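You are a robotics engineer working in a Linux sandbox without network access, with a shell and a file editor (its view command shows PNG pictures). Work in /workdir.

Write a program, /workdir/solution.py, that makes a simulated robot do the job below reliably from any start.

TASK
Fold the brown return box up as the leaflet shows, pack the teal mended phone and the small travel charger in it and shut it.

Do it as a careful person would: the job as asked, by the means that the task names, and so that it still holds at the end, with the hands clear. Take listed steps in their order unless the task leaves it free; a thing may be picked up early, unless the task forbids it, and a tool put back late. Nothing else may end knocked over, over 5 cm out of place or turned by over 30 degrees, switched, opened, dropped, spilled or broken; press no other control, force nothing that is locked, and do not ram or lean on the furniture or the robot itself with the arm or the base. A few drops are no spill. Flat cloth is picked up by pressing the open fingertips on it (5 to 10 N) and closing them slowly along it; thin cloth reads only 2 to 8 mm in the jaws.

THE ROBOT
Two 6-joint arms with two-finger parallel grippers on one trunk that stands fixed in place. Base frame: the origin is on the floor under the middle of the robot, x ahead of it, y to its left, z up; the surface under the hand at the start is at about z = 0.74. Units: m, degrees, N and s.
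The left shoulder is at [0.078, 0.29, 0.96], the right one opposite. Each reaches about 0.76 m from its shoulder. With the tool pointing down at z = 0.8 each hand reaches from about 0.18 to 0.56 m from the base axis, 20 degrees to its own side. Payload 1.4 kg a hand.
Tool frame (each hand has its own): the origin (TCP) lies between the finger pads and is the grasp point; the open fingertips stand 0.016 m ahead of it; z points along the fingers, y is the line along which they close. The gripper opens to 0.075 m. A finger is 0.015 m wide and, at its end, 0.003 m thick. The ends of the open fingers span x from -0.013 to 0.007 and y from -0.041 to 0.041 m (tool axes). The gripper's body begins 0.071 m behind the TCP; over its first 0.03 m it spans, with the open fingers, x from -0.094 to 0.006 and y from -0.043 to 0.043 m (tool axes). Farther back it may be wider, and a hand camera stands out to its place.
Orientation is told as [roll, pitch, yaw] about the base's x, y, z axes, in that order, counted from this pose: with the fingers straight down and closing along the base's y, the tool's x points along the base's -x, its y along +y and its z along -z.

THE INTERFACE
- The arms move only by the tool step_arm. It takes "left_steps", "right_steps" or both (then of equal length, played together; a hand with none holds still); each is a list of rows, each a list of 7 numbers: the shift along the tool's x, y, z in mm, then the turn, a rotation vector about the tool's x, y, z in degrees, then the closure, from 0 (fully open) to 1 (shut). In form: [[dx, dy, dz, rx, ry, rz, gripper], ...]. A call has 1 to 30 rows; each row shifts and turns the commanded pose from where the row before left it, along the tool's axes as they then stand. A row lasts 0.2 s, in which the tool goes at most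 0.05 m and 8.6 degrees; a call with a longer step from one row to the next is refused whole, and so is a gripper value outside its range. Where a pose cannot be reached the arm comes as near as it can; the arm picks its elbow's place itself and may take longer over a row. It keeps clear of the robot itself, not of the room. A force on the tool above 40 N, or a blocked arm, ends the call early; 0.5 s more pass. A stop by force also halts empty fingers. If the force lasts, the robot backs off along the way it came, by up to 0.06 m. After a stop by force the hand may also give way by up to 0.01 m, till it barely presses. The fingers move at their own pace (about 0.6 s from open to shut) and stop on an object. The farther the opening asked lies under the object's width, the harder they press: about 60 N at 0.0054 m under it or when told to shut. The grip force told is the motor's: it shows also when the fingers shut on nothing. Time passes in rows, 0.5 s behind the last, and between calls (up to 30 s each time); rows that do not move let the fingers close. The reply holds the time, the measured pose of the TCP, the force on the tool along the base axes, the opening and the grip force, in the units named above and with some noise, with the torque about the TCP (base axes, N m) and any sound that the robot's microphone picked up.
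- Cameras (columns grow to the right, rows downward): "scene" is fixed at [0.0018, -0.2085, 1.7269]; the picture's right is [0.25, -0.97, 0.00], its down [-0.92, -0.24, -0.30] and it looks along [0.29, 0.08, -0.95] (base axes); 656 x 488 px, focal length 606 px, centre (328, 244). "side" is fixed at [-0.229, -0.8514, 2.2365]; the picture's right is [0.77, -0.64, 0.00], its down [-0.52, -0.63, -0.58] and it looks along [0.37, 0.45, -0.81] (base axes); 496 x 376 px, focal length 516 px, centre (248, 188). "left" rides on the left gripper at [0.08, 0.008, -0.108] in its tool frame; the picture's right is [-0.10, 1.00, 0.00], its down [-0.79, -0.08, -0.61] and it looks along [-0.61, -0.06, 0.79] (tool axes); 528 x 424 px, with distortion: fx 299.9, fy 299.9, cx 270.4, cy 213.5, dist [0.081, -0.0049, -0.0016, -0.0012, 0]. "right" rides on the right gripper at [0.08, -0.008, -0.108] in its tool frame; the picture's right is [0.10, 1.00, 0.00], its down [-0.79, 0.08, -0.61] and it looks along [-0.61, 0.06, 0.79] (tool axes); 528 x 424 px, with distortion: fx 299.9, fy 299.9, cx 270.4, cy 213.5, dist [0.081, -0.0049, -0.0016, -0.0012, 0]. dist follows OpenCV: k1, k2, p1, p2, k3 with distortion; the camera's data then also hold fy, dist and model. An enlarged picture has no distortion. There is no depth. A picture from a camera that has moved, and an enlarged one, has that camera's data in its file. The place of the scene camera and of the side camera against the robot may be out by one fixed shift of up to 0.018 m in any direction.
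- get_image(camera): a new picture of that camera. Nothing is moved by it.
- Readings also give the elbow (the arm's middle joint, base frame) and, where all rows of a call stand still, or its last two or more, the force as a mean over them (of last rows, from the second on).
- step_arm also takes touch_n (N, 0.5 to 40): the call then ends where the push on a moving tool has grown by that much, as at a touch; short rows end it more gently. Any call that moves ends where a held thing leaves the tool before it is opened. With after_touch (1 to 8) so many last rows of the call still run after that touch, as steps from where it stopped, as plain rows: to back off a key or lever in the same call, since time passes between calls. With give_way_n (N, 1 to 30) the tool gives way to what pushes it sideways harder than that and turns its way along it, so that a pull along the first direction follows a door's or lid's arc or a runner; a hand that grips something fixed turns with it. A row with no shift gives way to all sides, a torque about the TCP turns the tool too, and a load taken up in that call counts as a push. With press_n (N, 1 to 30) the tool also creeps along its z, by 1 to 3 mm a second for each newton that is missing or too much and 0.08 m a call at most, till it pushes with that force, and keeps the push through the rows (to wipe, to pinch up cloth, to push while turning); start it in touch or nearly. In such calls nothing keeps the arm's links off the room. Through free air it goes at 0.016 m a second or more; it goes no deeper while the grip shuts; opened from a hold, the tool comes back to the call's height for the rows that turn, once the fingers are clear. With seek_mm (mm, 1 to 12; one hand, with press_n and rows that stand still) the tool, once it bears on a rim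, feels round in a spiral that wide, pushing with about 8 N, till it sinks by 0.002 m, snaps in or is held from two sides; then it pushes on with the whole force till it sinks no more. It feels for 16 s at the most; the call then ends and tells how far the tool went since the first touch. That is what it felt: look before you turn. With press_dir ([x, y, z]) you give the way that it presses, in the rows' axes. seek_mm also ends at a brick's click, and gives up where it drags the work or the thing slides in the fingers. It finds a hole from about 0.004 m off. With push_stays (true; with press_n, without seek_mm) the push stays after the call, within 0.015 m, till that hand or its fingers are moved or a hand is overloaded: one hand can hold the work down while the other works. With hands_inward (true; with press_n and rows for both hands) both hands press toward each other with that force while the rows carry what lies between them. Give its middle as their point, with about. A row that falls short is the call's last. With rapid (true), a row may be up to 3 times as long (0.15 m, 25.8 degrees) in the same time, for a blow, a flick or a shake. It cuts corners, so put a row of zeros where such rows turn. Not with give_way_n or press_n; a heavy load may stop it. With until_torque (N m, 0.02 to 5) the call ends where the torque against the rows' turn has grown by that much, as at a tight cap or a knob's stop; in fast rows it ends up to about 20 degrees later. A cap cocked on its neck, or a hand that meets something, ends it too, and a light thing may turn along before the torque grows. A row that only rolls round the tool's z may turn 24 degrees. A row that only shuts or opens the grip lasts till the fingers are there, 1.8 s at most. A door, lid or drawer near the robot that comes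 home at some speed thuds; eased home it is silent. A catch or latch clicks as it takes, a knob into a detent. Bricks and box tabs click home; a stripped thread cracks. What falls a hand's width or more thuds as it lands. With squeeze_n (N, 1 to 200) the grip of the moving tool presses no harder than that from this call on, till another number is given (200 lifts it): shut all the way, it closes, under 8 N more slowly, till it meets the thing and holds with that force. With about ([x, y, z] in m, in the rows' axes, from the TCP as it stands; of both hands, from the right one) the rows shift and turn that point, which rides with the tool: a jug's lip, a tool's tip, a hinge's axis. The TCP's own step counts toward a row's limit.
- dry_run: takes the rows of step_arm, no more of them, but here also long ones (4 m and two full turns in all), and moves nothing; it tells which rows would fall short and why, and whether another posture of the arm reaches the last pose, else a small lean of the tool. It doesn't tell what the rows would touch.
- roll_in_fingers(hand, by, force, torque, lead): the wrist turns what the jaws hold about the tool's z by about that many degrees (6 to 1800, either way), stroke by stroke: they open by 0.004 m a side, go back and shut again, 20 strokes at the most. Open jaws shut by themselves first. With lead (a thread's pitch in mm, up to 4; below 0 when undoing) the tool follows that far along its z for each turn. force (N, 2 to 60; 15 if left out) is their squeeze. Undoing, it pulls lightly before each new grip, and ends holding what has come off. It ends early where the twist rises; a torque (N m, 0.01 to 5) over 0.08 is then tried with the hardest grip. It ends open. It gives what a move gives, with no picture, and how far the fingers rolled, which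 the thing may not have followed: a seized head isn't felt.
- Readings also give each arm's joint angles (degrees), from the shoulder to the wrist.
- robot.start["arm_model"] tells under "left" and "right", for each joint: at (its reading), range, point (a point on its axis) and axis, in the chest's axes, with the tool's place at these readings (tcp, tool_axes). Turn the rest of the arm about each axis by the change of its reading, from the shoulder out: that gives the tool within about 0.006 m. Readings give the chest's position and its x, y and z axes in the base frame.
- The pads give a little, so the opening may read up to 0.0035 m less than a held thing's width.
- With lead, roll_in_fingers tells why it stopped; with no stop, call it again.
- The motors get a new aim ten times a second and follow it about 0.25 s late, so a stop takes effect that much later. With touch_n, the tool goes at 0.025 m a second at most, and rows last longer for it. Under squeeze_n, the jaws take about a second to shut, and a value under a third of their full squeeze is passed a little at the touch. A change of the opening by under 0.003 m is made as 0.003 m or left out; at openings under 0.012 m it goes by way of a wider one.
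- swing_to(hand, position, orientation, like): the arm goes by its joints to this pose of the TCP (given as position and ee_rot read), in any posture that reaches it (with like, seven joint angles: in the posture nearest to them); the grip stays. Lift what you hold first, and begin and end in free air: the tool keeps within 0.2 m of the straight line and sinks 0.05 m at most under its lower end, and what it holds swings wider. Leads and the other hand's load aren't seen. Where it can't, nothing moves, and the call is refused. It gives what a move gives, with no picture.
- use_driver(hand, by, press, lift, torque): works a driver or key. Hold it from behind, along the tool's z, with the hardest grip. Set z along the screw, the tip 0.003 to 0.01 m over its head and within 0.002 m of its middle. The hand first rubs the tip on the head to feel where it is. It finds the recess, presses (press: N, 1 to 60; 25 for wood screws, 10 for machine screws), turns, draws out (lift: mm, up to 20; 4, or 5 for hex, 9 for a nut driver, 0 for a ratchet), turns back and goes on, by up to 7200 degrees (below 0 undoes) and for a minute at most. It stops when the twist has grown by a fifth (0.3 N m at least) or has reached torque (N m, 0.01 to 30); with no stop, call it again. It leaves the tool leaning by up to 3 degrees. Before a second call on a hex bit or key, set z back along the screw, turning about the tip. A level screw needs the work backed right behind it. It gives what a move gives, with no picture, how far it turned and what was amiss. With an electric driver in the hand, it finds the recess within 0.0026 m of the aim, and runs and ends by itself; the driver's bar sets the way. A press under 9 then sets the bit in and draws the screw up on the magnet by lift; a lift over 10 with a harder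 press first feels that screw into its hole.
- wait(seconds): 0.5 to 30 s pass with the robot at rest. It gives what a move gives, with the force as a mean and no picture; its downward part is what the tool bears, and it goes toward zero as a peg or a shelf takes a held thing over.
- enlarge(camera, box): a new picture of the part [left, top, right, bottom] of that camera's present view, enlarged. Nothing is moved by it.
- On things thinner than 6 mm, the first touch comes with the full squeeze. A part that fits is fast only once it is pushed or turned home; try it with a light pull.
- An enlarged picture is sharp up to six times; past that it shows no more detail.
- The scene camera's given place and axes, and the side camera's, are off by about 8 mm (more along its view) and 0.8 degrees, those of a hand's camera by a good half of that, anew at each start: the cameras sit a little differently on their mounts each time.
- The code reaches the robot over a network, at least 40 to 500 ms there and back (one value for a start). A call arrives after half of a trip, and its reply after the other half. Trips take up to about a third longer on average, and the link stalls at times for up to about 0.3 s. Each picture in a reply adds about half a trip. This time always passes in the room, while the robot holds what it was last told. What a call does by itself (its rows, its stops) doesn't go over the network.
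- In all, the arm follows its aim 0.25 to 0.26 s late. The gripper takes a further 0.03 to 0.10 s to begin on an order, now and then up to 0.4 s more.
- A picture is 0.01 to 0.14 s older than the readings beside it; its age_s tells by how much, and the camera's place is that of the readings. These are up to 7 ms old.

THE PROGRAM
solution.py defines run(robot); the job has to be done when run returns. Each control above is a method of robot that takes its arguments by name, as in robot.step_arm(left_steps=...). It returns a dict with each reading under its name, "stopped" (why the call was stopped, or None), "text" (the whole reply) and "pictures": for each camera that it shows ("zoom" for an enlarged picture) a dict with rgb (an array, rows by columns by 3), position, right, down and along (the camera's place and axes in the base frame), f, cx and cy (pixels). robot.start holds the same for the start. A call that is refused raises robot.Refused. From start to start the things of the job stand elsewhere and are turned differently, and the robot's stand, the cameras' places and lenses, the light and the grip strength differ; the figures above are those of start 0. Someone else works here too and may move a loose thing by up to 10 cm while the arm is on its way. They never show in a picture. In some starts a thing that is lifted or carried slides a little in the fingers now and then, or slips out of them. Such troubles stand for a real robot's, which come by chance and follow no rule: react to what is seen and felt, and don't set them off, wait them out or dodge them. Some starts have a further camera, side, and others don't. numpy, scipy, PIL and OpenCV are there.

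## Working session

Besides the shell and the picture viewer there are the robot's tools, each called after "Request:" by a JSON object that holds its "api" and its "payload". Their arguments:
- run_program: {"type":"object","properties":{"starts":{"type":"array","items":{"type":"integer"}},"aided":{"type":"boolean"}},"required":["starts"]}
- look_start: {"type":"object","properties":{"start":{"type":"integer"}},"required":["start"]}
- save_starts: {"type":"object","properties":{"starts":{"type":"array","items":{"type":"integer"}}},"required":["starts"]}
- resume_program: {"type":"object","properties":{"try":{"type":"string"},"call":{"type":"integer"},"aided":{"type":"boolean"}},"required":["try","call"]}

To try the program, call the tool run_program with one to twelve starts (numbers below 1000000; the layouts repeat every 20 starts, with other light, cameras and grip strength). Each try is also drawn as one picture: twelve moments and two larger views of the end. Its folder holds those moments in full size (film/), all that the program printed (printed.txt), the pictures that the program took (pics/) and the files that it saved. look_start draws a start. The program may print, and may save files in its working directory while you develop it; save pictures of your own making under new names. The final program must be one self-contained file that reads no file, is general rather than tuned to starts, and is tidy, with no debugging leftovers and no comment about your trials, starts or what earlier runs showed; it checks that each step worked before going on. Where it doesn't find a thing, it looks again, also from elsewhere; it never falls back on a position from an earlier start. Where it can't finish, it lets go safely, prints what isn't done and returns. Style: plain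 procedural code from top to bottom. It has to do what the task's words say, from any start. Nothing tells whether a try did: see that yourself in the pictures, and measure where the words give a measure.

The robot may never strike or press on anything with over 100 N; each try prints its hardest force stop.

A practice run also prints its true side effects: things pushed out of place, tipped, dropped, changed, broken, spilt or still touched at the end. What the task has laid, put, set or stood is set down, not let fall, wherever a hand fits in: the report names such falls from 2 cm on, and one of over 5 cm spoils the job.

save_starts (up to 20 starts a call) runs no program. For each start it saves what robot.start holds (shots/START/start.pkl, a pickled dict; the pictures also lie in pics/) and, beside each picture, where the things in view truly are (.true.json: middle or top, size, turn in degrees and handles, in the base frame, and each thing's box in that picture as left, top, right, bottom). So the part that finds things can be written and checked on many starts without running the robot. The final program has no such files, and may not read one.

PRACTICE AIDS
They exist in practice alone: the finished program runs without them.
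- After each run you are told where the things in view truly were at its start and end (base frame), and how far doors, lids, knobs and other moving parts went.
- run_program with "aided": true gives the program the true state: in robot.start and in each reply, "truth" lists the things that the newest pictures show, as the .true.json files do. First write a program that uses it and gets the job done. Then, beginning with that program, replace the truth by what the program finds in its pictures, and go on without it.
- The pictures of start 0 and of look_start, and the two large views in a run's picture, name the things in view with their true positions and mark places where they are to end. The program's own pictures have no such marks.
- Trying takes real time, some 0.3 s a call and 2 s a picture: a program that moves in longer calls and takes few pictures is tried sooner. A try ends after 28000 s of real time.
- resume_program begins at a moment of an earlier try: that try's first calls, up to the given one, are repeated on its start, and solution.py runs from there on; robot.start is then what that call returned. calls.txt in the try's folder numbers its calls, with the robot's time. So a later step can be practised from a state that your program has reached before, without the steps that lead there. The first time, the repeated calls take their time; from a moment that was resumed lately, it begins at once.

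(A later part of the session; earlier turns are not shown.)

```bash
cd /workdir && cat mk.sh && wc -l src/*.py && cat src/a_core.py src/d_move.py
```

```text
#!/bin/bash
cd /workdir/src; if [ $# = 0 ]; then set a_core.py b_see.py c_box.py c_fit.py d_move.py f_fold.py g_lid.py h_things.py dev.py e_cal.py i_run.py x.py; fi; cat "$@" > ../solution.py; python3 -m py_compile ../solution.py
  405 src/a_core.py
  366 src/b_see.py
   43 src/c_box.py
  156 src/c_fit.py
  199 src/d_move.py
  159 src/dev.py
   68 src/e_cal.py
  379 src/f_fold.py
   10 src/full.py
  145 src/g_lid.py
  144 src/h_things.py
   88 src/i_run.py
   19 src/x.py
 2181 total
import itertools
import re

import cv2
import numpy as np
from scipy.optimize import least_squares
from scipy.spatial.transform import Rotation

HANDS = ("left", "right")
DEG = np.pi / 180
UP = np.array([0.0, 0.0, 1.0])
BOARD_Z = 0.746          # the top of the work board; the calibration ties both arms to this plane
CARD = 0.0028            # thickness of the card

S = {}                   # all that the program has learnt so far


class GiveUp(Exception):
    """One try at a step has failed."""


class Unfinished(Exception):
    """The job cannot be finished."""


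# ---------------------------------------------------------------- poses

def rx(a):
    c, s = np.cos(a), np.sin(a)
    return np.array([[1, 0, 0], [0, c, -s], [0, s, c]])


def ry(a):
    c, s = np.cos(a), np.sin(a)
    return np.array([[c, 0, s], [0, 1, 0], [-s, 0, c]])


def rz(a):
    c, s = np.cos(a), np.sin(a)
    return np.array([[c, -s, 0], [s, c, 0], [0, 0, 1]])


def rot(v):
    return cv2.Rodrigues(np.asarray(v, float))[0]


def rotvec(R):
    return Rotation.from_matrix(R).as_rotvec()


def frame(R=np.eye(3), p=(0, 0, 0)):
    T = np.eye(4)
    T[:3, :3] = R
    T[:3, 3] = p
    return T


def inv(T):
    return frame(T[:3, :3].T, -T[:3, :3].T @ T[:3, 3])


def nudge(x):
    return frame(rot(x[3:]), x[:3])


def carry(T, X):
    return np.asarray(X) @ T[:3, :3].T + T[:3, 3]


def shifted(T, d):
    return frame(T[:3, :3], T[:3, 3] + d)


def unit(v):
    return np.asarray(v, float) / np.linalg.norm(v)


def norm(v):
    return float(np.linalg.norm(v))


def wrap(a):
    return (a + np.pi) % (2 * np.pi) - np.pi


def yaw_of(T):
    return np.arctan2(T[1, 0], T[0, 0])


def between(A, B, t):
    return frame(A[:3, :3] @ rot(t * rotvec(A[:3, :3].T @ B[:3, :3])), A[:3, 3] + t * (B[:3, 3] - A[:3, 3]))


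def tool(fingers, camera_side):
    """Tool axes with the fingers along one direction and the hand camera toward another."""
    z = unit(fingers)
    x = unit(np.asarray(camera_side, float) - z * (z @ camera_side))
    return np.stack([x, np.cross(z, x), z], 1)


def toward(heading):
    return np.array([np.cos(heading * DEG), np.sin(heading * DEG), 0.0])


def leaning(heading, tilt, camera_heading):
    """Tool axes of a hand whose top leans toward one heading and whose camera stands toward another (degrees)."""
    return rot(np.cross(UP, toward(heading)) * tilt * DEG) @ tool(-UP, toward(camera_heading))


# ---------------------------------------------------------------- the arms

ARM_FOOT = {"left": np.array([0.06, 0.3, 0.96]), "right": np.array([0.06, -0.3, 0.96])}
SHOULDER, UPPER_ARM, FOREARM, FOREARM_BEND, WRIST = 0.02, 0.264, 0.2522, 13.76 * DEG, 0.074
TCP = np.array([0.044, 0, 0.1663])                       # from the wrist's middle, tool axes
TIP = frame(p=(0, 0, 0.016))                             # the fingertips, from the TCP
POINT_DOWN = np.diag([-1.0, 1.0, -1.0])
LOWEST = np.array([-120, -30, 22, -86, -84, -115]) * DEG
HIGHEST = np.array([120, 110, 165, 86, 84, 115]) * DEG
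STIFFNESS = np.array([80, 80, 80, 10, 10, 10.0])         # N m / rad
FRICTION = np.array([0.31, 0.3, 0.5, 0.51, 0.58, 0.6]) * DEG             # how far a joint trails its aim,
FRICTION_BY_LOAD = np.array([0, 0.083, 0.043, 0.32, 0.75, 0]) * DEG      # and how much farther for each N m of weight
WEIGHTS = np.array([14.7, 9.8, 4.9, 8.8])                # N, at the elbow, the wrist's two joints and the hand
FARTHEST_AIM = 0.135                                     # an arm that stays farther from its aim counts as blocked
BACKLASH = np.array([0.18, 0.07, 0.05, 0.0, 0.07, 0.1]) * DEG


def links(hand, q):
    """Shoulder, elbow, the wrist's two joints and the TCP's pose at the joint angles q."""
    A = rz(q[0])
    shoulder = ARM_FOOT[hand] + A[:, 0] * SHOULDER
    elbow = shoulder + A @ ry(q[1])[:, 2] * UPPER_ARM
    pitch = elbow + A @ ry(q[1] + q[2] - FOREARM_BEND)[:, 2] * FOREARM
    B = A @ ry(q[1] + q[2] + q[3])
    wrist = pitch + B[:, 2] * WRIST
    R = B @ rx(q[4]) @ rz(q[5])
    return shoulder, elbow, pitch, wrist, frame(R, wrist + R @ TCP)


def forward(hand, q):
    return links(hand, q)[4]


def inverse(hand, T):
    W = T[:3, 3] - T[:3, :3] @ TCP - ARM_FOOT[hand]
    turn = np.arctan2(W[1], W[0])
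    W, R = rz(-turn) @ W, rz(-turn) @ T[:3, :3]
    pitch = np.arctan2(R[0, 2], R[2, 2]) % (2 * np.pi)
    M = ry(-pitch) @ R
    x, z = W[0] - SHOULDER - WRIST * np.sin(pitch), W[2] - WRIST * np.cos(pitch)
    bend = np.arccos(np.clip((x * x + z * z - UPPER_ARM ** 2 - FOREARM ** 2) / (2 * UPPER_ARM * FOREARM), -1, 1))
    lift = np.arctan2(x, z) - np.arctan2(FOREARM * np.sin(bend), UPPER_ARM + FOREARM * np.cos(bend))
    bend += FOREARM_BEND
    return np.array([turn, lift, bend, pitch - lift - bend, np.arctan2(-M[1, 2], M[2, 2]), np.arctan2(-M[0, 1], M[0, 0])])


def foot_error(hand, fix):
    foot = frame(p=ARM_FOOT[hand])
    return foot @ nudge(fix[6:12]) @ inv(foot)


def true_tip(hand, q, side=0.0, fix=None):
    """Where the fingertips truly are at these motor angles; side tells where each joint sits in its play."""
    fix = S[hand]["fix"] if fix is None else fix
    return foot_error(hand, fix) @ forward(hand, q + fix[:6] - BACKLASH * side) @ TIP


def joints_for(hand, T):
    fix = S[hand]["fix"]
    return inverse(hand, inv(foot_error(hand, fix)) @ T @ inv(TIP)) - fix[:6]


def joints_in_range(hand, T):
    """Joint angles for this pose; where the arm is too short or the wrist too bent, the hand tilts about its fingertips."""
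    q = joints_for(hand, T)
    axis = rz(q[0])[:, 1]
    for tilt in np.arange(0.5, 40, 0.5):
        if q[2] > LOWEST[2] - DEG and q[3] < HIGHEST[3] + DEG:
            break
        q = joints_for(hand, frame(rot(-axis * tilt * DEG) @ T[:3, :3], T[:3, 3]))
    return np.clip(q, LOWEST - DEG, HIGHEST + DEG)


def camera_room(T):
    """How far the hand camera stays from the robot's shelf at this pose."""
    x, _, z = carry(T, (0.08, 0, -0.124))
    return max(x - 0.19, z - 0.9)


def slack(hand, T):
    """How far, in degrees, the nearest joint stays from its end at this pose; 4 mm of the camera's room count as a degree."""
    q = joints_for(hand, T)
    return min((q - LOWEST).min() / DEG, (HIGHEST - q).min() / DEG, camera_room(T) / 0.004)


def play_side(hand):
    return np.tanh((S[hand]["aim"] - S[hand]["q"]) / (0.2 * DEG))


def tip(hand):
    return true_tip(hand, S[hand]["q"], play_side(hand))


def give(hand, q, force, point=None):
    """How far the soft joints give when the hand pushes with this force at this point (the fingertips if None)."""
    T = true_tip(hand, q)
    own = np.zeros(3) if point is None else carry(inv(T), point)
    return np.array([carry(true_tip(hand, q + e * 1e-5), own) - carry(T, own) for e in np.eye(6)]) @ force / 1e-5 / STIFFNESS


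def friction(hand, q):
    def energy(q):
        _, elbow, pitch, wrist, T = links(hand, q)
        return WEIGHTS @ (elbow[2], pitch[2], wrist[2], carry(T, (-0.04, 0, -0.1))[2])

    return FRICTION + FRICTION_BY_LOAD * np.abs(np.array([energy(q + e * 1e-4) for e in np.eye(6)]) - energy(q)) / 1e-4


def read_pose(reply, hand):
    R = Rotation.from_euler("xyz", reply[hand + "_ee_rot"], degrees=True).as_matrix() @ POINT_DOWN
    return frame(R, reply[hand + "_position"])


def note(reply):
    S["reply"] = reply
    S["clicks"] = S.get("clicks", 0) + "".join(re.findall(r"heard:.*", reply["text"])).count("click")
    for hand in HANDS:
        S[hand]["q"] = inverse(hand, read_pose(reply, hand))
        S[hand]["width"] = reply[hand + "_width"]


def swing(hand, T):
    """A free move to an absolute pose, after which the arm's aim is known exactly."""
    q = joints_for(hand, T)
    pose = forward(hand, q)
    angles = Rotation.from_matrix(pose[:3, :3] @ POINT_DOWN).as_euler("xyz", degrees=True)
    note(S["robot"].swing_to(hand=hand, position=pose[:3, 3].tolist(), orientation=angles.tolist()))
    S[hand].update(aim=q, goal=T, astray=False, load=np.zeros(6))


def rows_between(hand, a, b, parts, grip):
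    poses = [forward(hand, q) for q in np.linspace(a, b, parts + 1)]
    steps = [inv(A) @ B for A, B in zip(poses, poses[1:])]
    return [[*(D[:3, 3] * 1000).tolist(), *(rotvec(D[:3, :3]) / DEG).tolist(), float(grip)] for D in steps]


def short_rows(text):
    """The numbers of the rows that a reply names as out of reach."""
    return [int(n) for rows in re.findall(r"(?:fall short|as far as the arm can): row ([\d, ]+)", text) for n in rows.split(",")]


def send(aims, grips=None, **options):
    """Play lists of joint aims, one row each, or more where a row would be too long."""
    count = max(len(a) for a in aims.values())
    done = 0
    while done < count:
        rows, owner = {hand: [] for hand in aims}, []
        for i in range(done, count):
            ends = {hand: np.clip(a[min(i, len(a) - 1)], LOWEST - DEG, HIGHEST + DEG) for hand, a in aims.items()}
            steps = [inv(forward(hand, S[hand]["aim"])) @ forward(hand, q) for hand, q in ends.items()]
            parts = int(max(max(norm(D[:3, 3]) / 0.045, norm(rotvec(D[:3, :3])) / (7.8 * DEG)) for D in steps)) + 1
            if owner and len(owner) + parts > 30:
                break
            for hand, q in ends.items():
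                if grips and hand in grips:
                    S[hand]["grip"] = grips[hand][min(i, len(grips[hand]) - 1)]
                rows[hand] += rows_between(hand, S[hand]["aim"], q, parts, S[hand]["grip"])
                S[hand]["aim"] = q
            owner += [i] * parts
        reply = S["robot"].step_arm(**{hand + "_steps": r for hand, r in rows.items()}, **options)
        note(reply)
        done = owner[-1] + 1
        if reply["stopped"]:
            if not S.get("quiet"): print("STOP", reply["stopped"][:70], reply["left_wrist_force"], reply["right_wrist_force"])
            others = {hand: [S[hand]["aim"]] * 3 for hand in HANDS if hand not in aims and S[hand]["load"].any()}
            for hand in HANDS:
                S[hand].update(aim=S[hand]["q"], astray=True)
            if "left the tool" not in reply["stopped"]:
                for hand in HANDS:
                    S[hand]["load"] = np.zeros(6)
                raise GiveUp(reply["stopped"])
            if others:
                send(others)
            done = owner[min(int(re.search(r"row (\d+)", reply["stopped"])[1]), len(owner)) - 1]
        elif short_rows(reply["text"]):
            print("SHORT", [l[:5] + l[58:] for l in reply["text"].splitlines() if "reach" in l])
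            for hand in aims:
                S[hand].update(aim=S[hand]["q"] + S[hand]["load"], astray=True)
            if max(map(float, re.findall(r"short by ([\d.]+) m", reply["text"])), default=1) > 0.012:
                raise GiveUp("a hand could not get to its place")


def aims_along(hand, poses, pushes=None):
    """Joint aims that lead the soft, rubbing joints through these poses; pushes lists (force, point) pairs for each."""
    arm = S[hand]
    side = np.clip((arm["aim"] - arm["q"] - arm["load"]) / friction(hand, arm["q"]), -1, 1)
    last, aims = arm["q"], []
    for i, T in enumerate(poses):
        q = joints_in_range(hand, T)
        arm["load"] = sum((give(hand, q, *p) for p in (pushes[i] if pushes else ())), np.zeros(6))
        side = np.clip(side + (q - last) / (0.12 * DEG), -1, 1)
        lead = (friction(hand, q) + BACKLASH) * side
        while norm((forward(hand, q + lead + arm["load"]) - forward(hand, q))[:3, 3]) > FARTHEST_AIM:
            arm["load"] = 0.97 * arm["load"]
        aims.append(q + lead + arm["load"])
        last = q
    arm["goal"] = poses[-1]
    return aims


def line(A, B, pace=0.02):
    turn = norm(rotvec(A[:3, :3].T @ B[:3, :3]))
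    n = int(max(norm(B[:3, 3] - A[:3, 3]) / pace, turn / (7 * DEG))) + 1
    return [between(A, B, (i + 1) / n) for i in range(n)]


def route(hand, stations, pace=0.02):
    poses, last = [], tip(hand)
    for T in stations:
        poses += line(last, T, pace)
        last = T
    return poses


def follow(hand, poses, pushes=None, grip=None, rest=0, **options):
    aims = aims_along(hand, poses, pushes)
    send({hand: aims + aims[-1:] * rest}, None if grip is None else {hand: np.atleast_1d(grip)}, **options)


def track(hand, poses, pushes, piece=3, most=7.0, grips=None, behind=1.0):
    """Follow a path against a load: after every few rows, what the joints lag behind is added to their aims.
    Where the fingertips are farther behind than is allowed, the path waits for them."""
    arm = S[hand]
    aims, extra = aims_along(hand, poses, pushes), np.zeros(6)
    limit = np.abs([give(hand, arm["q"], most * e) for e in np.eye(3)]).max(0) + 0.5 * DEG
    for i in range(0, len(poses), piece):
        part = aims[i:i + piece]
        T = poses[i + len(part) - 1]
        for gain in (0.7, 1, 1, 1, 1):
            send({hand: [a + extra for a in part]}, None if grips is None else {hand: grips[i:i + piece][-len(part):]})
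            extra = np.clip(extra + gain * (joints_for(hand, T) + BACKLASH * play_side(hand) - arm["q"]), -limit, limit)
            if S.get("trace"): trace(hand, T)
            if norm((T - tip(hand))[:3, 3]) < behind:
                break
            part = part[-1:]
    arm["load"] = arm["load"] + extra


def ease_off(hand, poses):
    """Follow these poses while the push that the hand has built up fades away."""
    load = S[hand]["load"]
    aims = aims_along(hand, poses)
    send({hand: [a + load * share for a, share in zip(aims, np.linspace(1, 0, len(aims) + 1)[1:])]})


def settle(hand, T=None, within=0.0012, tries=3):
    """Correct the aim until the fingertips rest at T."""
    arm = S[hand]
    T = arm["goal"] = arm["goal"] if T is None else T
    for _ in range(tries):
        if norm(tip(hand)[:3, 3] - T[:3, 3]) < within:
            return True
        if norm(tip(hand)[:3, 3] - T[:3, 3]) > 0.014:
            peek("blocked", hand)
            raise GiveUp(f"something is in the way of the {hand} hand")
        error = joints_for(hand, T) + BACKLASH * play_side(hand) - arm["q"]
        lead = (arm["aim"] - arm["q"] - arm["load"]) * np.sign(error)
        lead = np.sign(error) * np.maximum(lead, 0.75 * friction(hand, arm["q"]))
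        off = np.abs(error) > np.array([0.06, 0.07, 0.08, 0.15, 0.15, 0.5]) * DEG
        rest = 0.5 * (arm["aim"] - arm["q"] - arm["load"])
        send({hand: [arm["q"] + arm["load"] + np.where(off, lead + error, rest)]})
    return norm(tip(hand)[:3, 3] - T[:3, 3]) < within


def go(hand, *stations, pace=0.03, grip=None, within=None):
    follow(hand, route(hand, stations, pace), grip=grip, rest=3 if within else 0)
    if within:
        settle(hand, within=within)


def push(hand, force, rows=3):
    """Push with the fingertips from where they are."""
    arm = S[hand]
    load = give(hand, arm["q"], force)
    aim = arm["q"] + load + friction(hand, arm["q"]) * np.clip(load / (0.5 * DEG), -1, 1)
    arm["load"] = load
    send({hand: list(np.linspace(arm["aim"], aim, rows + 1)[1:])})


def closure(width):
    return float(np.clip(1 - width / 0.075, 0, 1))


def set_grip(hand, closure, rows=3, **options):
    send({hand: [S[hand]["aim"]] * rows}, {hand: [closure]}, **options)


def begin(robot):
    S.clear()
    S["robot"] = robot
    for hand in HANDS:
        S[hand] = dict(fix=FIX_GUESS.copy(), grip=0.0, load=np.zeros(6), astray=True, views=[], apexes=[])
    note(robot.start)
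    for hand in HANDS:
        S[hand]["aim"] = S[hand]["q"]
        S[hand]["mount"] = inv(read_pose(robot.start, hand) @ TIP) @ camera_frame(robot.start["pictures"][hand])


# ---------------------------------------------------------------- ways of touching

def finger_corners(depth):
    """Corners of the shut fingers, from their end back to this depth (m)."""
    return np.vstack([corners((-6 - 0.9 * d, 6), (-2.3 - 0.18 * d, 2.3 + 0.18 * d), (-d,)) for d in (0, depth * 1000)])


def touching(R, point, way, depth=0.0):
    """The pose in which the shut fingers, coming along this way, just reach the plane through the point."""
    return frame(R, point - way * ((finger_corners(depth) @ R.T @ way).max() - 0.0007))


def drawn_back(T, distance):
    return T @ frame(p=(0, 0, -distance))


def least_slack(hand, poses):
    return min(slack(hand, T) for T in poses)


def is_clear(hand, poses):
    """Whether the arm can take these poses without meeting the robot's body or the other arm."""
    keys = [poses[i] for i in np.unique(np.linspace(0, len(poses) - 1, 14).astype(int))]
    way = list(np.linspace(S[hand]["aim"], joints_in_range(hand, above(keys[0], 0.16)), 7)) + [joints_for(hand, T) for T in keys]
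    rows = [rows_between(hand, a, b, 1, S[hand]["grip"])[0] for a, b in zip(way, way[1:])]
    text = S["robot"].dry_run(**{hand + "_steps": rows})["text"]
    if max(short_rows(text), default=0) > 6 and not S.get("quiet"): print("   ", re.findall(r"fall short.*", text)[0][:230])
    return max(short_rows(text), default=0) <= 6


def first_clear(hand, plans, enough, least):
    """The first of these lists of poses that keeps the joints well off their ends, else the one that comes nearest."""
    rated = sorted(((min(least_slack(hand, poses), enough), poses) for poses in plans), key=lambda pair: -pair[0])
    return next((poses for margin, poses in rated if margin > least and is_clear(hand, poses)), None)


def best_of(hand, plans, enough=6):
    poses = first_clear(hand, plans, enough, -1)
    if poses is None:
        raise GiveUp(f"the {hand} hand cannot reach its work")
    return poses


def travel(hand, *stations, grip=None):
    """Go through free air; the wrist turns joint by joint, so that it stays within its range."""
    poses, last = [], tip(hand)
    for T in stations:
        a, b = joints_in_range(hand, last), joints_in_range(hand, T)
        n = int(max(np.abs(b - a).max() / (7 * DEG), norm(T[:3, 3] - last[:3, 3]) / 0.035)) + 1
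        for t in np.arange(1, n + 1) / n:
            P = true_tip(hand, a + t * (b - a))
            poses.append(shifted(P, UP * max(0, last[2, 3] + t * (T[2, 3] - last[2, 3]) - P[2, 3])))
        last = T
    follow(hand, poses, grip=grip)


def above(T, height):
    return shifted(T, UP * max(0, BOARD_Z + height - T[2, 3]))


def come_to(hand, T, grip, height=0.09, within=0.0015):
    """Rise, cross over and come down on T."""
    go(hand, above(tip(hand), height))
    travel(hand, above(T, height), grip=grip)
    go(hand, T, pace=0.02, within=within)


def withdraw(hand, grip=None):
    go(hand, above(tip(hand), 0.16))
    travel(hand, park(hand), grip=grip)
    if S[hand]["astray"]:
        swing(hand, park(hand))


def pin(hand, point, leans, force=18, brace=(0, 0, 0)):
    """Hold the card down at this point with the shut fingers, braced against a sideways push that is to come."""
    poses = best_of(hand, ([shifted(touching(R, point, -UP), UP * z) for z in (0.008, 0, 0.07)] for R in leans))
    come_to(hand, poses[0], 1.0, 0.07, 0.002)
    forces = np.r_[0, 0, 0, np.linspace(2, force, 6)]
    way = [between(poses[0], poses[1], min(1, (i + 1) / 3)) for i in range(len(forces))]
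    follow(hand, way, [[(np.multiply(brace, f / force) - UP * f, None)] for f in forces], rest=2)


def unpin(hand):
    T = tip(hand)
    ease_off(hand, [shifted(T, UP * z) for z in (0.001, 0.001, 0.002, 0.003)])
    go(hand, shifted(T, UP * 0.02), pace=0.01)


def turn_by_force(hand, poses, pushes, force, most):
    """Turn a panel with a push that grows till the crease yields; the path waits for the fingertip. Returns the push needed."""
    points = np.array([point for (_, point), in pushes])
    own, reached = carry(inv(poses[0]), points[0]), -1
    while force <= most:
        i = np.linalg.norm(points - carry(tip(hand), own), axis=1).argmin()
        if S.get("trace"): print(i, round(force, 1), end=" "); trace(hand, poses[i])
        if i == len(poses) - 1:
            return force
        force, reached = force + 0.7 * (i <= reached), max(i, reached)
        ahead = np.minimum([i + 1, i + 2], len(poses) - 1)
        follow(hand, [poses[k] for k in ahead], [[(unit(way) * force, point) for way, point in pushes[k]] for k in ahead])
    raise GiveUp("a crease does not yield")


def arc(H, R, angles, radii, along=0.0, depth=0.0):
    """Poses of the shut fingers against a panel's outer face as it turns about the crease H, and the face's normals."""
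    poses, normals = [], []
    for angle, radius in zip(angles, np.broadcast_to(radii, len(angles))):
        P = H @ frame(ry(-angle * DEG))
        poses.append(touching(R, carry(P, (radius, along, -CARD / 2)), P[:3, 2], depth))
        normals.append(P[:3, 2])
    return poses, normals


def leans_of(hand, way, tilts):
    """Tool axes that lean toward this heading with the fingers closing that way, or turned a little from it."""
    return [leaning(way + off, tilt, way + off + (90 if hand == "left" else -90))
            for tilt in tilts for off in (0, -15, 15, -28)]


def clear_hands():
    """Take the load off both hands, let go of the box and park them."""
    for hand in HANDS:
        if S[hand]["astray"] or norm(tip(hand)[:3, 3] - park(hand)[:3, 3]) > 0.03:
            for step in (lambda: ease_off(hand, [tip(hand)] * 2),
                         lambda: set_grip(hand, closure(S[hand]["width"] + 0.014 * (S[hand]["width"] > 0.001)), squeeze_n=200),
                         lambda: go(hand, drawn_back(tip(hand), 0.04), pace=0.01),
                         lambda: go(hand, shifted(above(tip(hand), 0.12), (max(0, 0.03 - camera_room(tip(hand))), 0, 0)), pace=0.015),
                         lambda: withdraw(hand)):
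                try:
                    step()
                except GiveUp:
                    continue


def expect(angles, *groups):
    """Note the angles that a step should leave behind, and which creases have to be searched for afterwards."""
    S["angles"].update(angles)
    S["touched"] += groups or [(name,) for name in angles]


def look_at_box(states, margin):
    X = np.vstack([slab_corners(panel_moves(state)).reshape(-1, 3) for state in states])
    return read_card(look_closely(np.vstack([X + d for d in corners((-margin, margin), (-margin, margin), (0,))])))


def look_from_above(state, hand):
    middle = slab_corners(panel_moves(state)).mean((0, 1))
    way = heading(middle - ARM_FOOT[hand])
    views = [viewpoint(hand, middle, leaning(way + 180, tilt, way + 180), 0.34) for tilt in (0, 10, 20, 30, 40)]
    T = max(views, key=lambda T: min(slack(hand, T), 8))
    travel(hand, T, grip=0.0)
    follow(hand, [T] * 2)
    picture = read_card(look(hand))
    withdraw(hand)
    return picture


def observe(before):
    """Find the box as the last step should have left it, or as it was before; look farther and from elsewhere if need be."""
    guesses, helpers = [box_state(), before], []
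    for margin, hand in ((25, None), (150, None), (25, "left"), (150, None), (25, "right")):
        picture = look_at_box(guesses, margin)
        if hand and (helpers or outline_match(picture, guesses[0])[0] < 0.9 or outline_match(picture, guesses[0])[1] < 0.7):
            helpers = [look_from_above(guesses[0], hand)]
        turns = range(-24, 25, 3) if margin < 100 else range(-180, 180, 5)
        pictures = [picture] + helpers * (margin < 100)
        states = [fit_state(pictures, shift_roughly(picture, guess, turns), S["touched"]) for guess in guesses]
        state = max(states, key=lambda state: agreement(pictures, state) + 40 * (state is states[0]))
        match, seen = outline_match(picture, state)
        report(pictures, state, match, seen)
        if margin < 100 and match > 0.9 and (seen > 0.7 or helpers):
            S["box"] = lying(state["x"] / 1000, state["y"] / 1000, state["yaw"] * DEG)
            S["angles"], S["touched"] = {name: state[name] for name in CREASES}, []
            return
        guesses = [{**guess, "x": state["x"], "y": state["y"], "yaw": state["yaw"]} for guess in [state] + guesses[:1]]
        if margin > 100:
            S["touched"] += [(name,) for name in CREASES if name not in S["caught"] and (name,) not in S["touched"]]
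    raise Unfinished("the box is not to be made out")


def until(what, done, step, tries=3):
    """Do a step and look at the outcome, again where it has not worked."""
    for _ in range(tries):
        if done():
            return
        S["before"] = box_state()
        try:
            step()
        except GiveUp as trouble:
            print(f"Could not {what} this time: {trouble}")
            clear_hands()
        S["what"] = what
        observe(S["before"])
        ckpt(str(S["robot"].n))
    if not done():
        raise Unfinished(f"could not {what}")
```

```bash
cd /workdir && cat src/f_fold.py
```

```text
# ---------------------------------------------------------------- the steps of the leaflet

def slide_path(start, end, about):
    """Box poses from one to the other, turning about a point of the box; the lid never sweeps across the board's middle."""
    turn = yaw_of(end) - yaw_of(start)
    a, b = carry(start, about), carry(end, about)
    n = int(max(abs(turn) / (4 * DEG), norm(b - a) / 0.008)) + 1
    return [frame(rz(yaw_of(start) + t * turn), a + t * (b - a)) @ frame(p=-np.asarray(about)) for t in np.linspace(0, 1, n + 1)]


def side_station(side):
    """Where the box lies along the board's left edge, with this side on the board and the other jutting over the edge."""
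    inside = 0.045 if max(S["angles"][name + " side"] for name in SIDES) > 45 else 0.068
    return station(-90, 0.38, inside) if side == "right" else station(90, 0.42, inside)


def drag_by_slot(goal):
    """Slide one fingertip over the card till it drops into a slot, and draw the flat blank along by it."""
    width = 0.05
    sweep = [(-0.051, 0.006), (-0.051, 0.003)] + [(v, 0.001) for v in (-0.051, -0.051)] + [(v, 0) for v in np.linspace(-0.052, -0.064, 9)]
    lead = frame(rz(np.clip(yaw_of(goal) - yaw_of(S["box"]), -7 * DEG, 7 * DEG)), (0, -0.0556, 0)) @ frame(p=(0, 0.0556, 0))
    way = slide_path(S["box"] @ frame(p=(0, -0.006, 0)), goal @ lead, (0, 0.04, 0))

    def plan(slot, camera, roll):
        R = tool((0, np.sin(roll), -np.cos(roll)), (camera, 0, 0))
        hold = frame(R, np.sign(roll) * np.array([0, np.cos(roll), np.sin(roll)]) * (width / 2 + 0.0012))
        return [S["box"] @ frame(p=(slot, v, z)) @ hold for v, z in sweep] + [B @ frame(p=(slot, -0.0556, -0.002)) @ hold for B in way]

    poses = best_of("left", (plan(slot, camera, roll * DEG) for roll in (8, -8, 15, -15, 22, -22) for slot in (0.045, -0.045) for camera in (1, -1)))
    come_to("left", poses[0], closure(width), within=0.001)
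    pushes = [[(in_section(force), None)] for force in [(0, 0), (0, -1), (0, -2)] + [(-1.5, -2.5)] * 9]
    track("left", poses[1:len(sweep)], pushes, most=3)
    peek("slot", "left")
    S["box"] = goal
    follow("left", poses[len(sweep):], [[(-UP * 3.5, None)]] * len(way), rest=2)
    unpin("left")
    withdraw("left")


def wall_holds():
    """Ways to hold the walls that stand by their faces, in the box's axes."""
    for side, s in SIDES.items():
        name = side + " side"
        if S["angles"][name] > 45:
            point = carry(placed(name, np.eye(4)), (s * 0.1035, -0.005, 0))
            for lean in {max(S["angles"][name], 72), max(S["angles"][name], 84)}:
                down = -(flat_crease(name) @ frame(ry(-lean * DEG)))[:3, 0]
                for camera, aside in ((1, 0), (-1, 0), (-1, 18), (1, 10 if S["angles"]["back"] > 20 else 18)):
                    yield frame(rx(-camera * aside * DEG) @ tool(down, (0, camera, 0)), point)
    if S["angles"]["inner"] > 75:
        for way in (0, 180):
            for aside in (0, 15, 30):
                yield frame(leaning(way, aside, way), (0, -0.0581, 0.02))


def slide_box(goal, width=0.032):
    """Take the box by a standing wall and slide it toward the goal, as far as one hold allows."""
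    way = slide_path(S["box"], goal, (0, 0, 0))
    options = []
    for hand in HANDS:
        for hold in wall_holds():
            poses = [drawn_back(way[0] @ hold, 0.035)] + [B @ hold for B in way]
            slacks = np.minimum.accumulate([slack(hand, T) for T in poses])
            count = (slacks > 5).sum()
            if count > 2:
                options.append((count, min(slacks[count - 1], 25), hand, poses[:count]))
    for _, _, hand, poses in sorted(options, key=lambda o: o[:2], reverse=True):
        if is_clear(hand, poses):
            break
    else:
        raise GiveUp("no hand can take hold of the box")
    come_to(hand, poses[0], closure(width), 0.15)
    go(hand, poses[1], pace=0.012, within=0.0015)
    set_grip(hand, 1.0, rows=5, squeeze_n=25)
    S["box"] = way[len(poses) - 2]
    follow(hand, [shifted(T, UP * 0.007) for T in poses[1:]] + line(shifted(poses[-1], UP * 0.007), poses[-1], 0.003), rest=2)
    set_grip(hand, closure(width - 0.005), rows=3, squeeze_n=200)
    go(hand, drawn_back(tip(hand), 0.04), pace=0.012)
    withdraw(hand)


def is_at(goal, within, turn):
    off = inv(goal) @ S["box"]
    return norm(off[:2, 3]) < within and abs(yaw_of(off)) < turn * DEG


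def bring_box(goal, within=0.008, turn=4):
    until("move the box", lambda: is_at(goal, within, turn), lambda: slide_box(goal), 5)


def station(yaw, x, inside):
    """A pose of the box by the board's left edge: its turn from the edge, its x, and how far in its middle lies."""
    return shifted(S["edge"] @ frame(rz(yaw * DEG), (x - 0.4, -inside, 0)), UP * CARD / 2)


def tip_up(point, R):
    """Press what juts over the board's edge down to the table, so that the blank's other end rises."""
    T = touching(R, point, -UP)
    come_to("left", shifted(T, UP * 0.005), 1.0)
    follow("left", [shifted(T, -UP * z) for z in (-0.002, 0, 0.002, 0.004, 0.006, 0.007)], [[(-UP * f, None)] for f in (0, 0, 1, 2, 3, 4)], rest=2)


def slip_under(name, R, radius):
    """With the panel's edge held up, bring the right hand's fingertips under it and set them on the board."""
    H = crease(name)
    way = [touching(R, carry(H, (r, 0, -CARD / 2 + z)), -UP) for r, z in ((radius + 0.03, 0.004), (radius, 0.003), (radius, -0.001))]
    come_to("right", way[0], 1.0)
    go("right", way[1], pace=0.006)
    follow("right", [way[2]] * 2, [[(-UP * f, None)] for f in (2, 4)], rest=1)


def raise_side(side):
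    """Get the right hand under a side and turn it up and well past upright, since it springs back."""
    name, far = side + " side", other(side) + " side"
    H = crease(name)
    out = heading(H[:3, 0])
    tip_up(carry(crease(far), (-0.009 if S["angles"][far] > 20 else 0.031, 0, CARD / 2)), leaning(out + 180, 5, out - 90))
    peek("tipped", "left")
    R = leaning(out, 50, out - 90)
    slip_under(name, R, 0.031)
    peek("under", "right")
    unpin("left")
    pin("left", carry(H, (-0.075, 0, CARD / 2)), leans_of("left", out + 180, (25, 35)), 22, H[:3, 0] * 3)
    peek("pinned", "left", "right")
    angles = np.arange(10, 143, 4)
    poses, normals = arc(shifted(H, -H[:3, 0] * 0.002), R, angles, 0.0305)
    expect({name: 70})
    track("right", poses, [[(n * 5 - H[:3, 0] * np.interp(a, (20, 50), (1.5, 0)), None)] for a, n in zip(angles, normals)],
          piece=2, behind=0.004)
    peek(name + " peak", "right")
    ease_off("right", poses[-3:15:-1])
    go("right", drawn_back(tip("right"), 0.05), pace=0.008)
    unpin("left")
    for hand in HANDS:
        withdraw(hand)


def fold_ear(side, end):
    """Sweep an ear round into the box with one finger, and pinch it against its side with the other, since it springs back."""
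    name, wall = f"{side} {end} ear", side + " side"
    peak = 168 if end == "back" else 152
    angles = np.r_[np.arange(min(S["angles"][name], 50) - 16, peak - 2, 6), peak, peak, peak]
    widths = np.interp(angles, (0, 70, 105, 150, 168), (0.014, 0.05, 0.05, 0.028, 0.0105))
    out, rear = crease(wall)[:3, 0], heading(S["box"][:3, 1])
    hinges = [crease(name, angles={wall: np.interp(a, (0, 40), (S["angles"][wall], 80))}) for a in angles]
    normals = [(H @ frame(ry(-a * DEG)))[:3, 2] for H, a in zip(hinges, angles)]

    def plan(lean, turn):
        poses = []
        for H, angle, width in zip(hinges, angles, widths):
            R = rot(np.cross(UP, out) * np.interp(angle, (30, 100), (lean, min(lean, 8))) * DEG)
            R = R @ leaning(rear, 32 if end == "back" else 20, rear + turn)
            radius = np.interp(angle, (40, 100), (0.037, 0.033))
            (T,), _ = arc(H, R, [angle], radius, -np.sign(H[2, 1]) * 0.002, np.interp(angle, (120, 168), (0.012, 0)))
            poses.append(shifted(T, R[:, 1] * np.sign(R[:, 1] @ out) * (width / 2 + 0.0012)))
        return [shifted(poses[0], normals[0] * (-0.014, -0.014, 0))] + poses

    start, *poses = best_of("left", (plan(lean, turn) for lean in (18, 10, 2, -6) for turn in (0, 15)))
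    come_to("left", start, closure(widths[0]), 0.075, 0.003)
    peek(name + " start", "left", "right")
    pushes = [[(n * np.interp(a, (-5, 15, 130, 165), (0, 2, 2, 0)), None)] for a, n in zip(angles, normals)]
    expect({name: 0.54 * peak}, (name,), (wall,))
    track("left", poses, pushes, most=3, grips=[closure(w) for w in widths], behind=0.01)
    peek(name + " peak", "left")
    back = np.nonzero(angles > 0.54 * peak - 12)[0][-4::-1]
    follow("left", [poses[i] for i in back], grip=[closure(w) for w in widths[back]])
    go("left", above(tip("left"), 0.06), pace=0.01)


def open_ears():
    return [(side, end) for end, least in (("back", 82), ("front", 76)) for side in SIDES if S["angles"][f"{side} {end} ear"] < least]


def fold_ears():
    ears = open_ears()
    for end, v in (("back", -82), ("front", -125)):
        sides = [side for side in SIDES if (side, end) in ears]
        if sides:
            pin("right", spot(0, v, 1.4), leans_of("right", heading(-S["box"][:3, 1]), (48, 55)), 20)
            for side in sides:
                fold_ear(side, end)
            withdraw("left")
            unpin("right")
    withdraw("right")


def side_hold(name, angle, lean=35, along=0.027):
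    """The left hand's pose when it holds a side at this angle, leaning toward the lid."""
    P = crease(name) @ frame(ry(-angle * DEG))
    back = S["box"][:3, 1]
    fingers = -P[:3, 0] * np.cos(lean * DEG) - back * np.sin(lean * DEG)
    return frame(tool(fingers, back), P[:3, 3] + P[:3, 0] * 0.019 + back * along)


def hold_upright(name, leans):
    """Take a side between the left hand's fingers and hold it upright."""
    angles = np.linspace(max(S["angles"][name], 74), 91, 5)
    poses = best_of("left", ([drawn_back(side_hold(name, angles[0], lean), 0.04)] + [side_hold(name, a, lean) for a in angles] for lean in leans))
    come_to("left", poses[0], closure(0.03))
    go("left", poses[1], pace=0.012, within=0.0015)
    set_grip("left", 1.0, rows=5, squeeze_n=40)
    follow("left", poses[2:], rest=2)
    settle("left")
    S["held"] = poses[-1]


def let_go():
    """Take the load off the left hand, open it and draw it back."""
    ease_off("left", [tip("left")] * 3)
    set_grip("left", closure(0.026))
    go("left", drawn_back(tip("left"), 0.045), pace=0.012)


def on_inner_wall(front, top, inner, radius):
    """A point (v, z in mm) of the inner wall at these crease angles, and the normal of the wall's inner face."""
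    angles = np.cumsum([front, top, inner]) * DEG
    point = np.array([-61.6, 0]) + np.array([39.1, 7, radius]) @ np.c_[-np.cos(angles), np.sin(angles)]
    return point, np.array([np.sin(angles[2]), np.cos(angles[2])])


def at_front(point, lean, offset=0.0, along=-30):
    """The right hand's pose, leaning outward, with the spot between its fingertips offset (mm) from this point."""
    out = heading(-S["box"][:3, 1])
    R = rot(np.cross(UP, toward(out)) * lean * DEG) @ leaning(out - 90, S["aside"], out - 90)
    across = S["box"][:3, :3] @ (0, np.cos(lean * DEG), np.sin(lean * DEG))
    return frame(R, spot(along, *point) + across * offset / 1000)


def in_section(vector):
    return S["box"][:3, :3] @ (0, *vector)


def lift_by_side(pitch):
    """With the left hand on a side, tilt the box so that its front (pitch below 0) or its lid comes off the board."""
    pivot = frame(S["box"][:3, :3], spot(0, -150 * np.sign(pitch)))
    go("left", pivot @ frame(rx(pitch * DEG)) @ inv(pivot) @ S["held"], pace=0.005, within=0.002)


def bear_down(force=12):
    way = line(tip("left"), S["held"], 0.005)
    follow("left", way + way[-1:] * 4, [[(-UP * f, None)] for f in np.r_[np.zeros(len(way)), np.arange(1, 5) * force / 4]], rest=1)


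def astride(keys, counts):
    """The right hand's way with its inner fingertip on the inner wall and the other outside the front wall.
    Each key holds the three crease angles, the tip's radius (mm), and the hand's lean and opening (mm)."""
    rows = np.vstack([keys[:1]] + [np.linspace(a, b, n + 1)[1:] for a, b, n in zip(keys, keys[1:], counts)])
    poses, pushes = [], []
    for *state, radius, lean, width in rows:
        point, normal = on_inner_wall(*state, radius)
        poses.append(at_front(point - normal * 2.2, lean, -width / 2 - 1))
        pushes.append([(in_section(normal) * 2.4, at_front(point - normal * 2.2, lean)[:3, 3])])
    return poses, pushes, [closure(row[5] / 1000) for row in rows]


def raise_front():
    """Push the front wall up against the held side's edge, and bend its top in over the ears."""
    S["aside"] = 15
    while S["aside"] < 30 and slack("right", at_front((-53, 20), 0)) < 18:
        S["aside"] += 7.5
    lift_by_side(-5)
    low = 2 + 5 * np.sin(S["aside"] * DEG)
    come_to("right", at_front((-170, low + 2), 52), 1.0)
    go("right", at_front((-130, low), 52), pace=0.006)
    peek("under", "right")
    bear_down()
    poses, pushes, grips = astride([(8, 0, 0, 22, 52, 0), (48, 5, 5, 20, 50, 0), (80, 6, 5, 19, 42, 44), (90, 6, 5, 19, 38, 44)], (9, 8, 3))
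    track("right", poses, pushes, grips=grips, most=4)


def bend_top():
    S["box"] = shifted(S["box"], S["box"][:3, 1] * ((tip("left") - S["held"])[:3, 3] @ S["box"][:3, 1]))
    poses, pushes, _ = astride([(91, 6, 5, 19, 38, 44), (91, 16, 12, 19, 33, 44), (91, 58, 12, 19, 14, 44), (90, 72, 13, 19, 11, 44)], (3, 9, 3))
    S["push"] = turn_by_force("right", poses, pushes, 3.5, 14)


def roll_front():
    """Press the wall's top down over the ears, and squeeze the inner wall against the outer one."""
    poses, pushes, _ = astride([(90, 72, 13, 19, 11, 44), (90, 84, 14, 20, 10, 44)], (3,))
    turn_by_force("right", poses, pushes, S["push"], 18)
    ease_off("left", [tip("left")] * 2)
    go("left", shifted(tip("left"), -S["box"][:3, 0] * 0.012), pace=0.01)
    go("left", drawn_back(tip("left"), 0.06))
    peek("capped", "right")
    ckpt("capped")
    slope_down()


def slope_down():
    poses, pushes, grips = astride([(90, 86, 14, 20, 10, 44), (90, 94, 14, 21, 6, 31)], (3,))
    follow("right", poses[1:], [[(unit(way) * S["push"], point)] for (way, point), in pushes[1:]], grips[1:])
    low = at_front((-49, 3 + 6 * np.sin(S["aside"] * DEG)), 0)
    for force in (3, 6, 10, 15):
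        way = line(tip("right"), low, 0.003)
        follow("right", way, [[(-UP * f, None)] for f in np.linspace(S["push"], force, len(way) + 1)[1:]], rest=1)
        if tip("right")[2, 3] < low[2, 3] + 0.002:
            break
    peek("sloped", "right")
    ease_off("right", [frame(low[:3, :3], (*tip("right")[:2, 3], low[2, 3]))] * 2)
    for force in (25, 35, 45, 60):
        set_grip("right", 1.0, rows=8, squeeze_n=force)
        peek(f"squeeze {force} {S['right']['width'] * 1000:.1f}", "right")
        if S["right"]["width"] < 0.0105:
            break
        set_grip("right", closure(S["right"]["width"] + 0.004), squeeze_n=force)
    else:
        raise GiveUp("the inner wall does not go down")
    set_grip("right", closure(0.013), rows=4, squeeze_n=15)
    set_grip("right", 1.0, rows=6, squeeze_n=15)
    peek("squeezed", "right")


def press_tabs_home():
    """While the right hand keeps the double wall shut, the left presses on its top till the tabs click into the slots."""
    held = tip("right")
    along = unit(np.cross(held[:3, 1], UP))
    along *= np.sign(along @ S["box"][:3, 0])
    middle = held[:3, 3] + along * ((S["box"][:3, 3] - held[:3, 3]) @ along)
    inward = np.cross(UP, along)
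    for off in (0.0, -0.0025, 0.0025):
        ridge = np.r_[(middle + along * 0.052 + inward * off)[:2], BOARD_Z + 0.0415]
        T = touching(leaning(heading(along) + 75, 45, heading(along) + 180), ridge, -UP)
        go("left", above(shifted(tip("left"), inward * 0.03), 0.09))
        travel("left", above(shifted(T, inward * 0.05), 0.09), grip=1.0)
        go("left", shifted(T, UP * 0.008), pace=0.015, within=0.0015)
        follow("left", line(tip("left"), T, 0.003) + [T] * 3, [[(-UP * f, None)] for f in np.linspace(0, 8, len(line(tip("left"), T, 0.003)) + 3)], rest=1)
        for hand, force in (("left", 16), ("left", 24), ("right", 7), ("left", 29), ("right", 13), ("left", 33), ("right", 18)):
            if tip("left")[2, 3] < T[2, 3] - 0.013 or S["clicks"] >= 2:
                break
            follow(hand, [T if hand == "left" else held] * 2, [[(-UP * force, None)]] * 2, rest=1)
            peek(f"press {hand} {force}", "left", "right")
        ease_off("right", [held] * 2)
        unpin("left")
        if S["clicks"] >= 2:
            return


def push_side(name, along=0.044):
    """Push a side upright from outside with the left hand's shut fingers."""
    H = crease(name)
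    back = heading(S["box"][:3, 1])
    sense = np.sign(H[:3, 1] @ S["box"][:3, 1])
    angles = np.r_[np.arange(50, 93, 6), 92, 92]
    poses = best_of("left", (arc(H, leaning(back, lean, camera), angles, 0.029, sense * along, 0.012)[0]
                             for lean in (44, 36) for camera in (back, back + 20, back + 45)))
    aside = S["box"][:3, 1] * 0.03
    go("left", above(shifted(tip("left"), aside), 0.075))
    travel("left", above(shifted(poses[0], aside), 0.075), grip=1.0)
    go("left", above(poses[0], 0.05), poses[0], pace=0.02, within=0.003)
    track("left", poses, [[(-H[:3, 0] * np.interp(a, (65, 80, 92), (0, 1.5, 1.5)), None)] for a in angles], most=2)


def fold_front():
    S["clicks"] = 0
    expect({}, ("front", "top", "inner"), *((f"{side} {part}",) for side in SIDES for part in ("side", "front ear")))
    hold_upright("right side", (35, 30))
    raise_front()
    ckpt("upright")
    finish_front()


def finish_front():
    bend_top()
    peek("raised", "right")
    let_go()
    push_side("left side")
    peek("pushed", "right")
    ckpt("pushed")
    roll_front()
    ckpt("squeezed")
    press_tabs_home()
    locked = {"front": 90, "top": 89, "inner": 91, "left side": 89, "right side": 89, "left front ear": 90, "right front ear": 90}
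    S["angles"].update(locked)
    if S["clicks"]:
        S["caught"], S["touched"] = set(locked), []
    withdraw("left")
    release_front()
```

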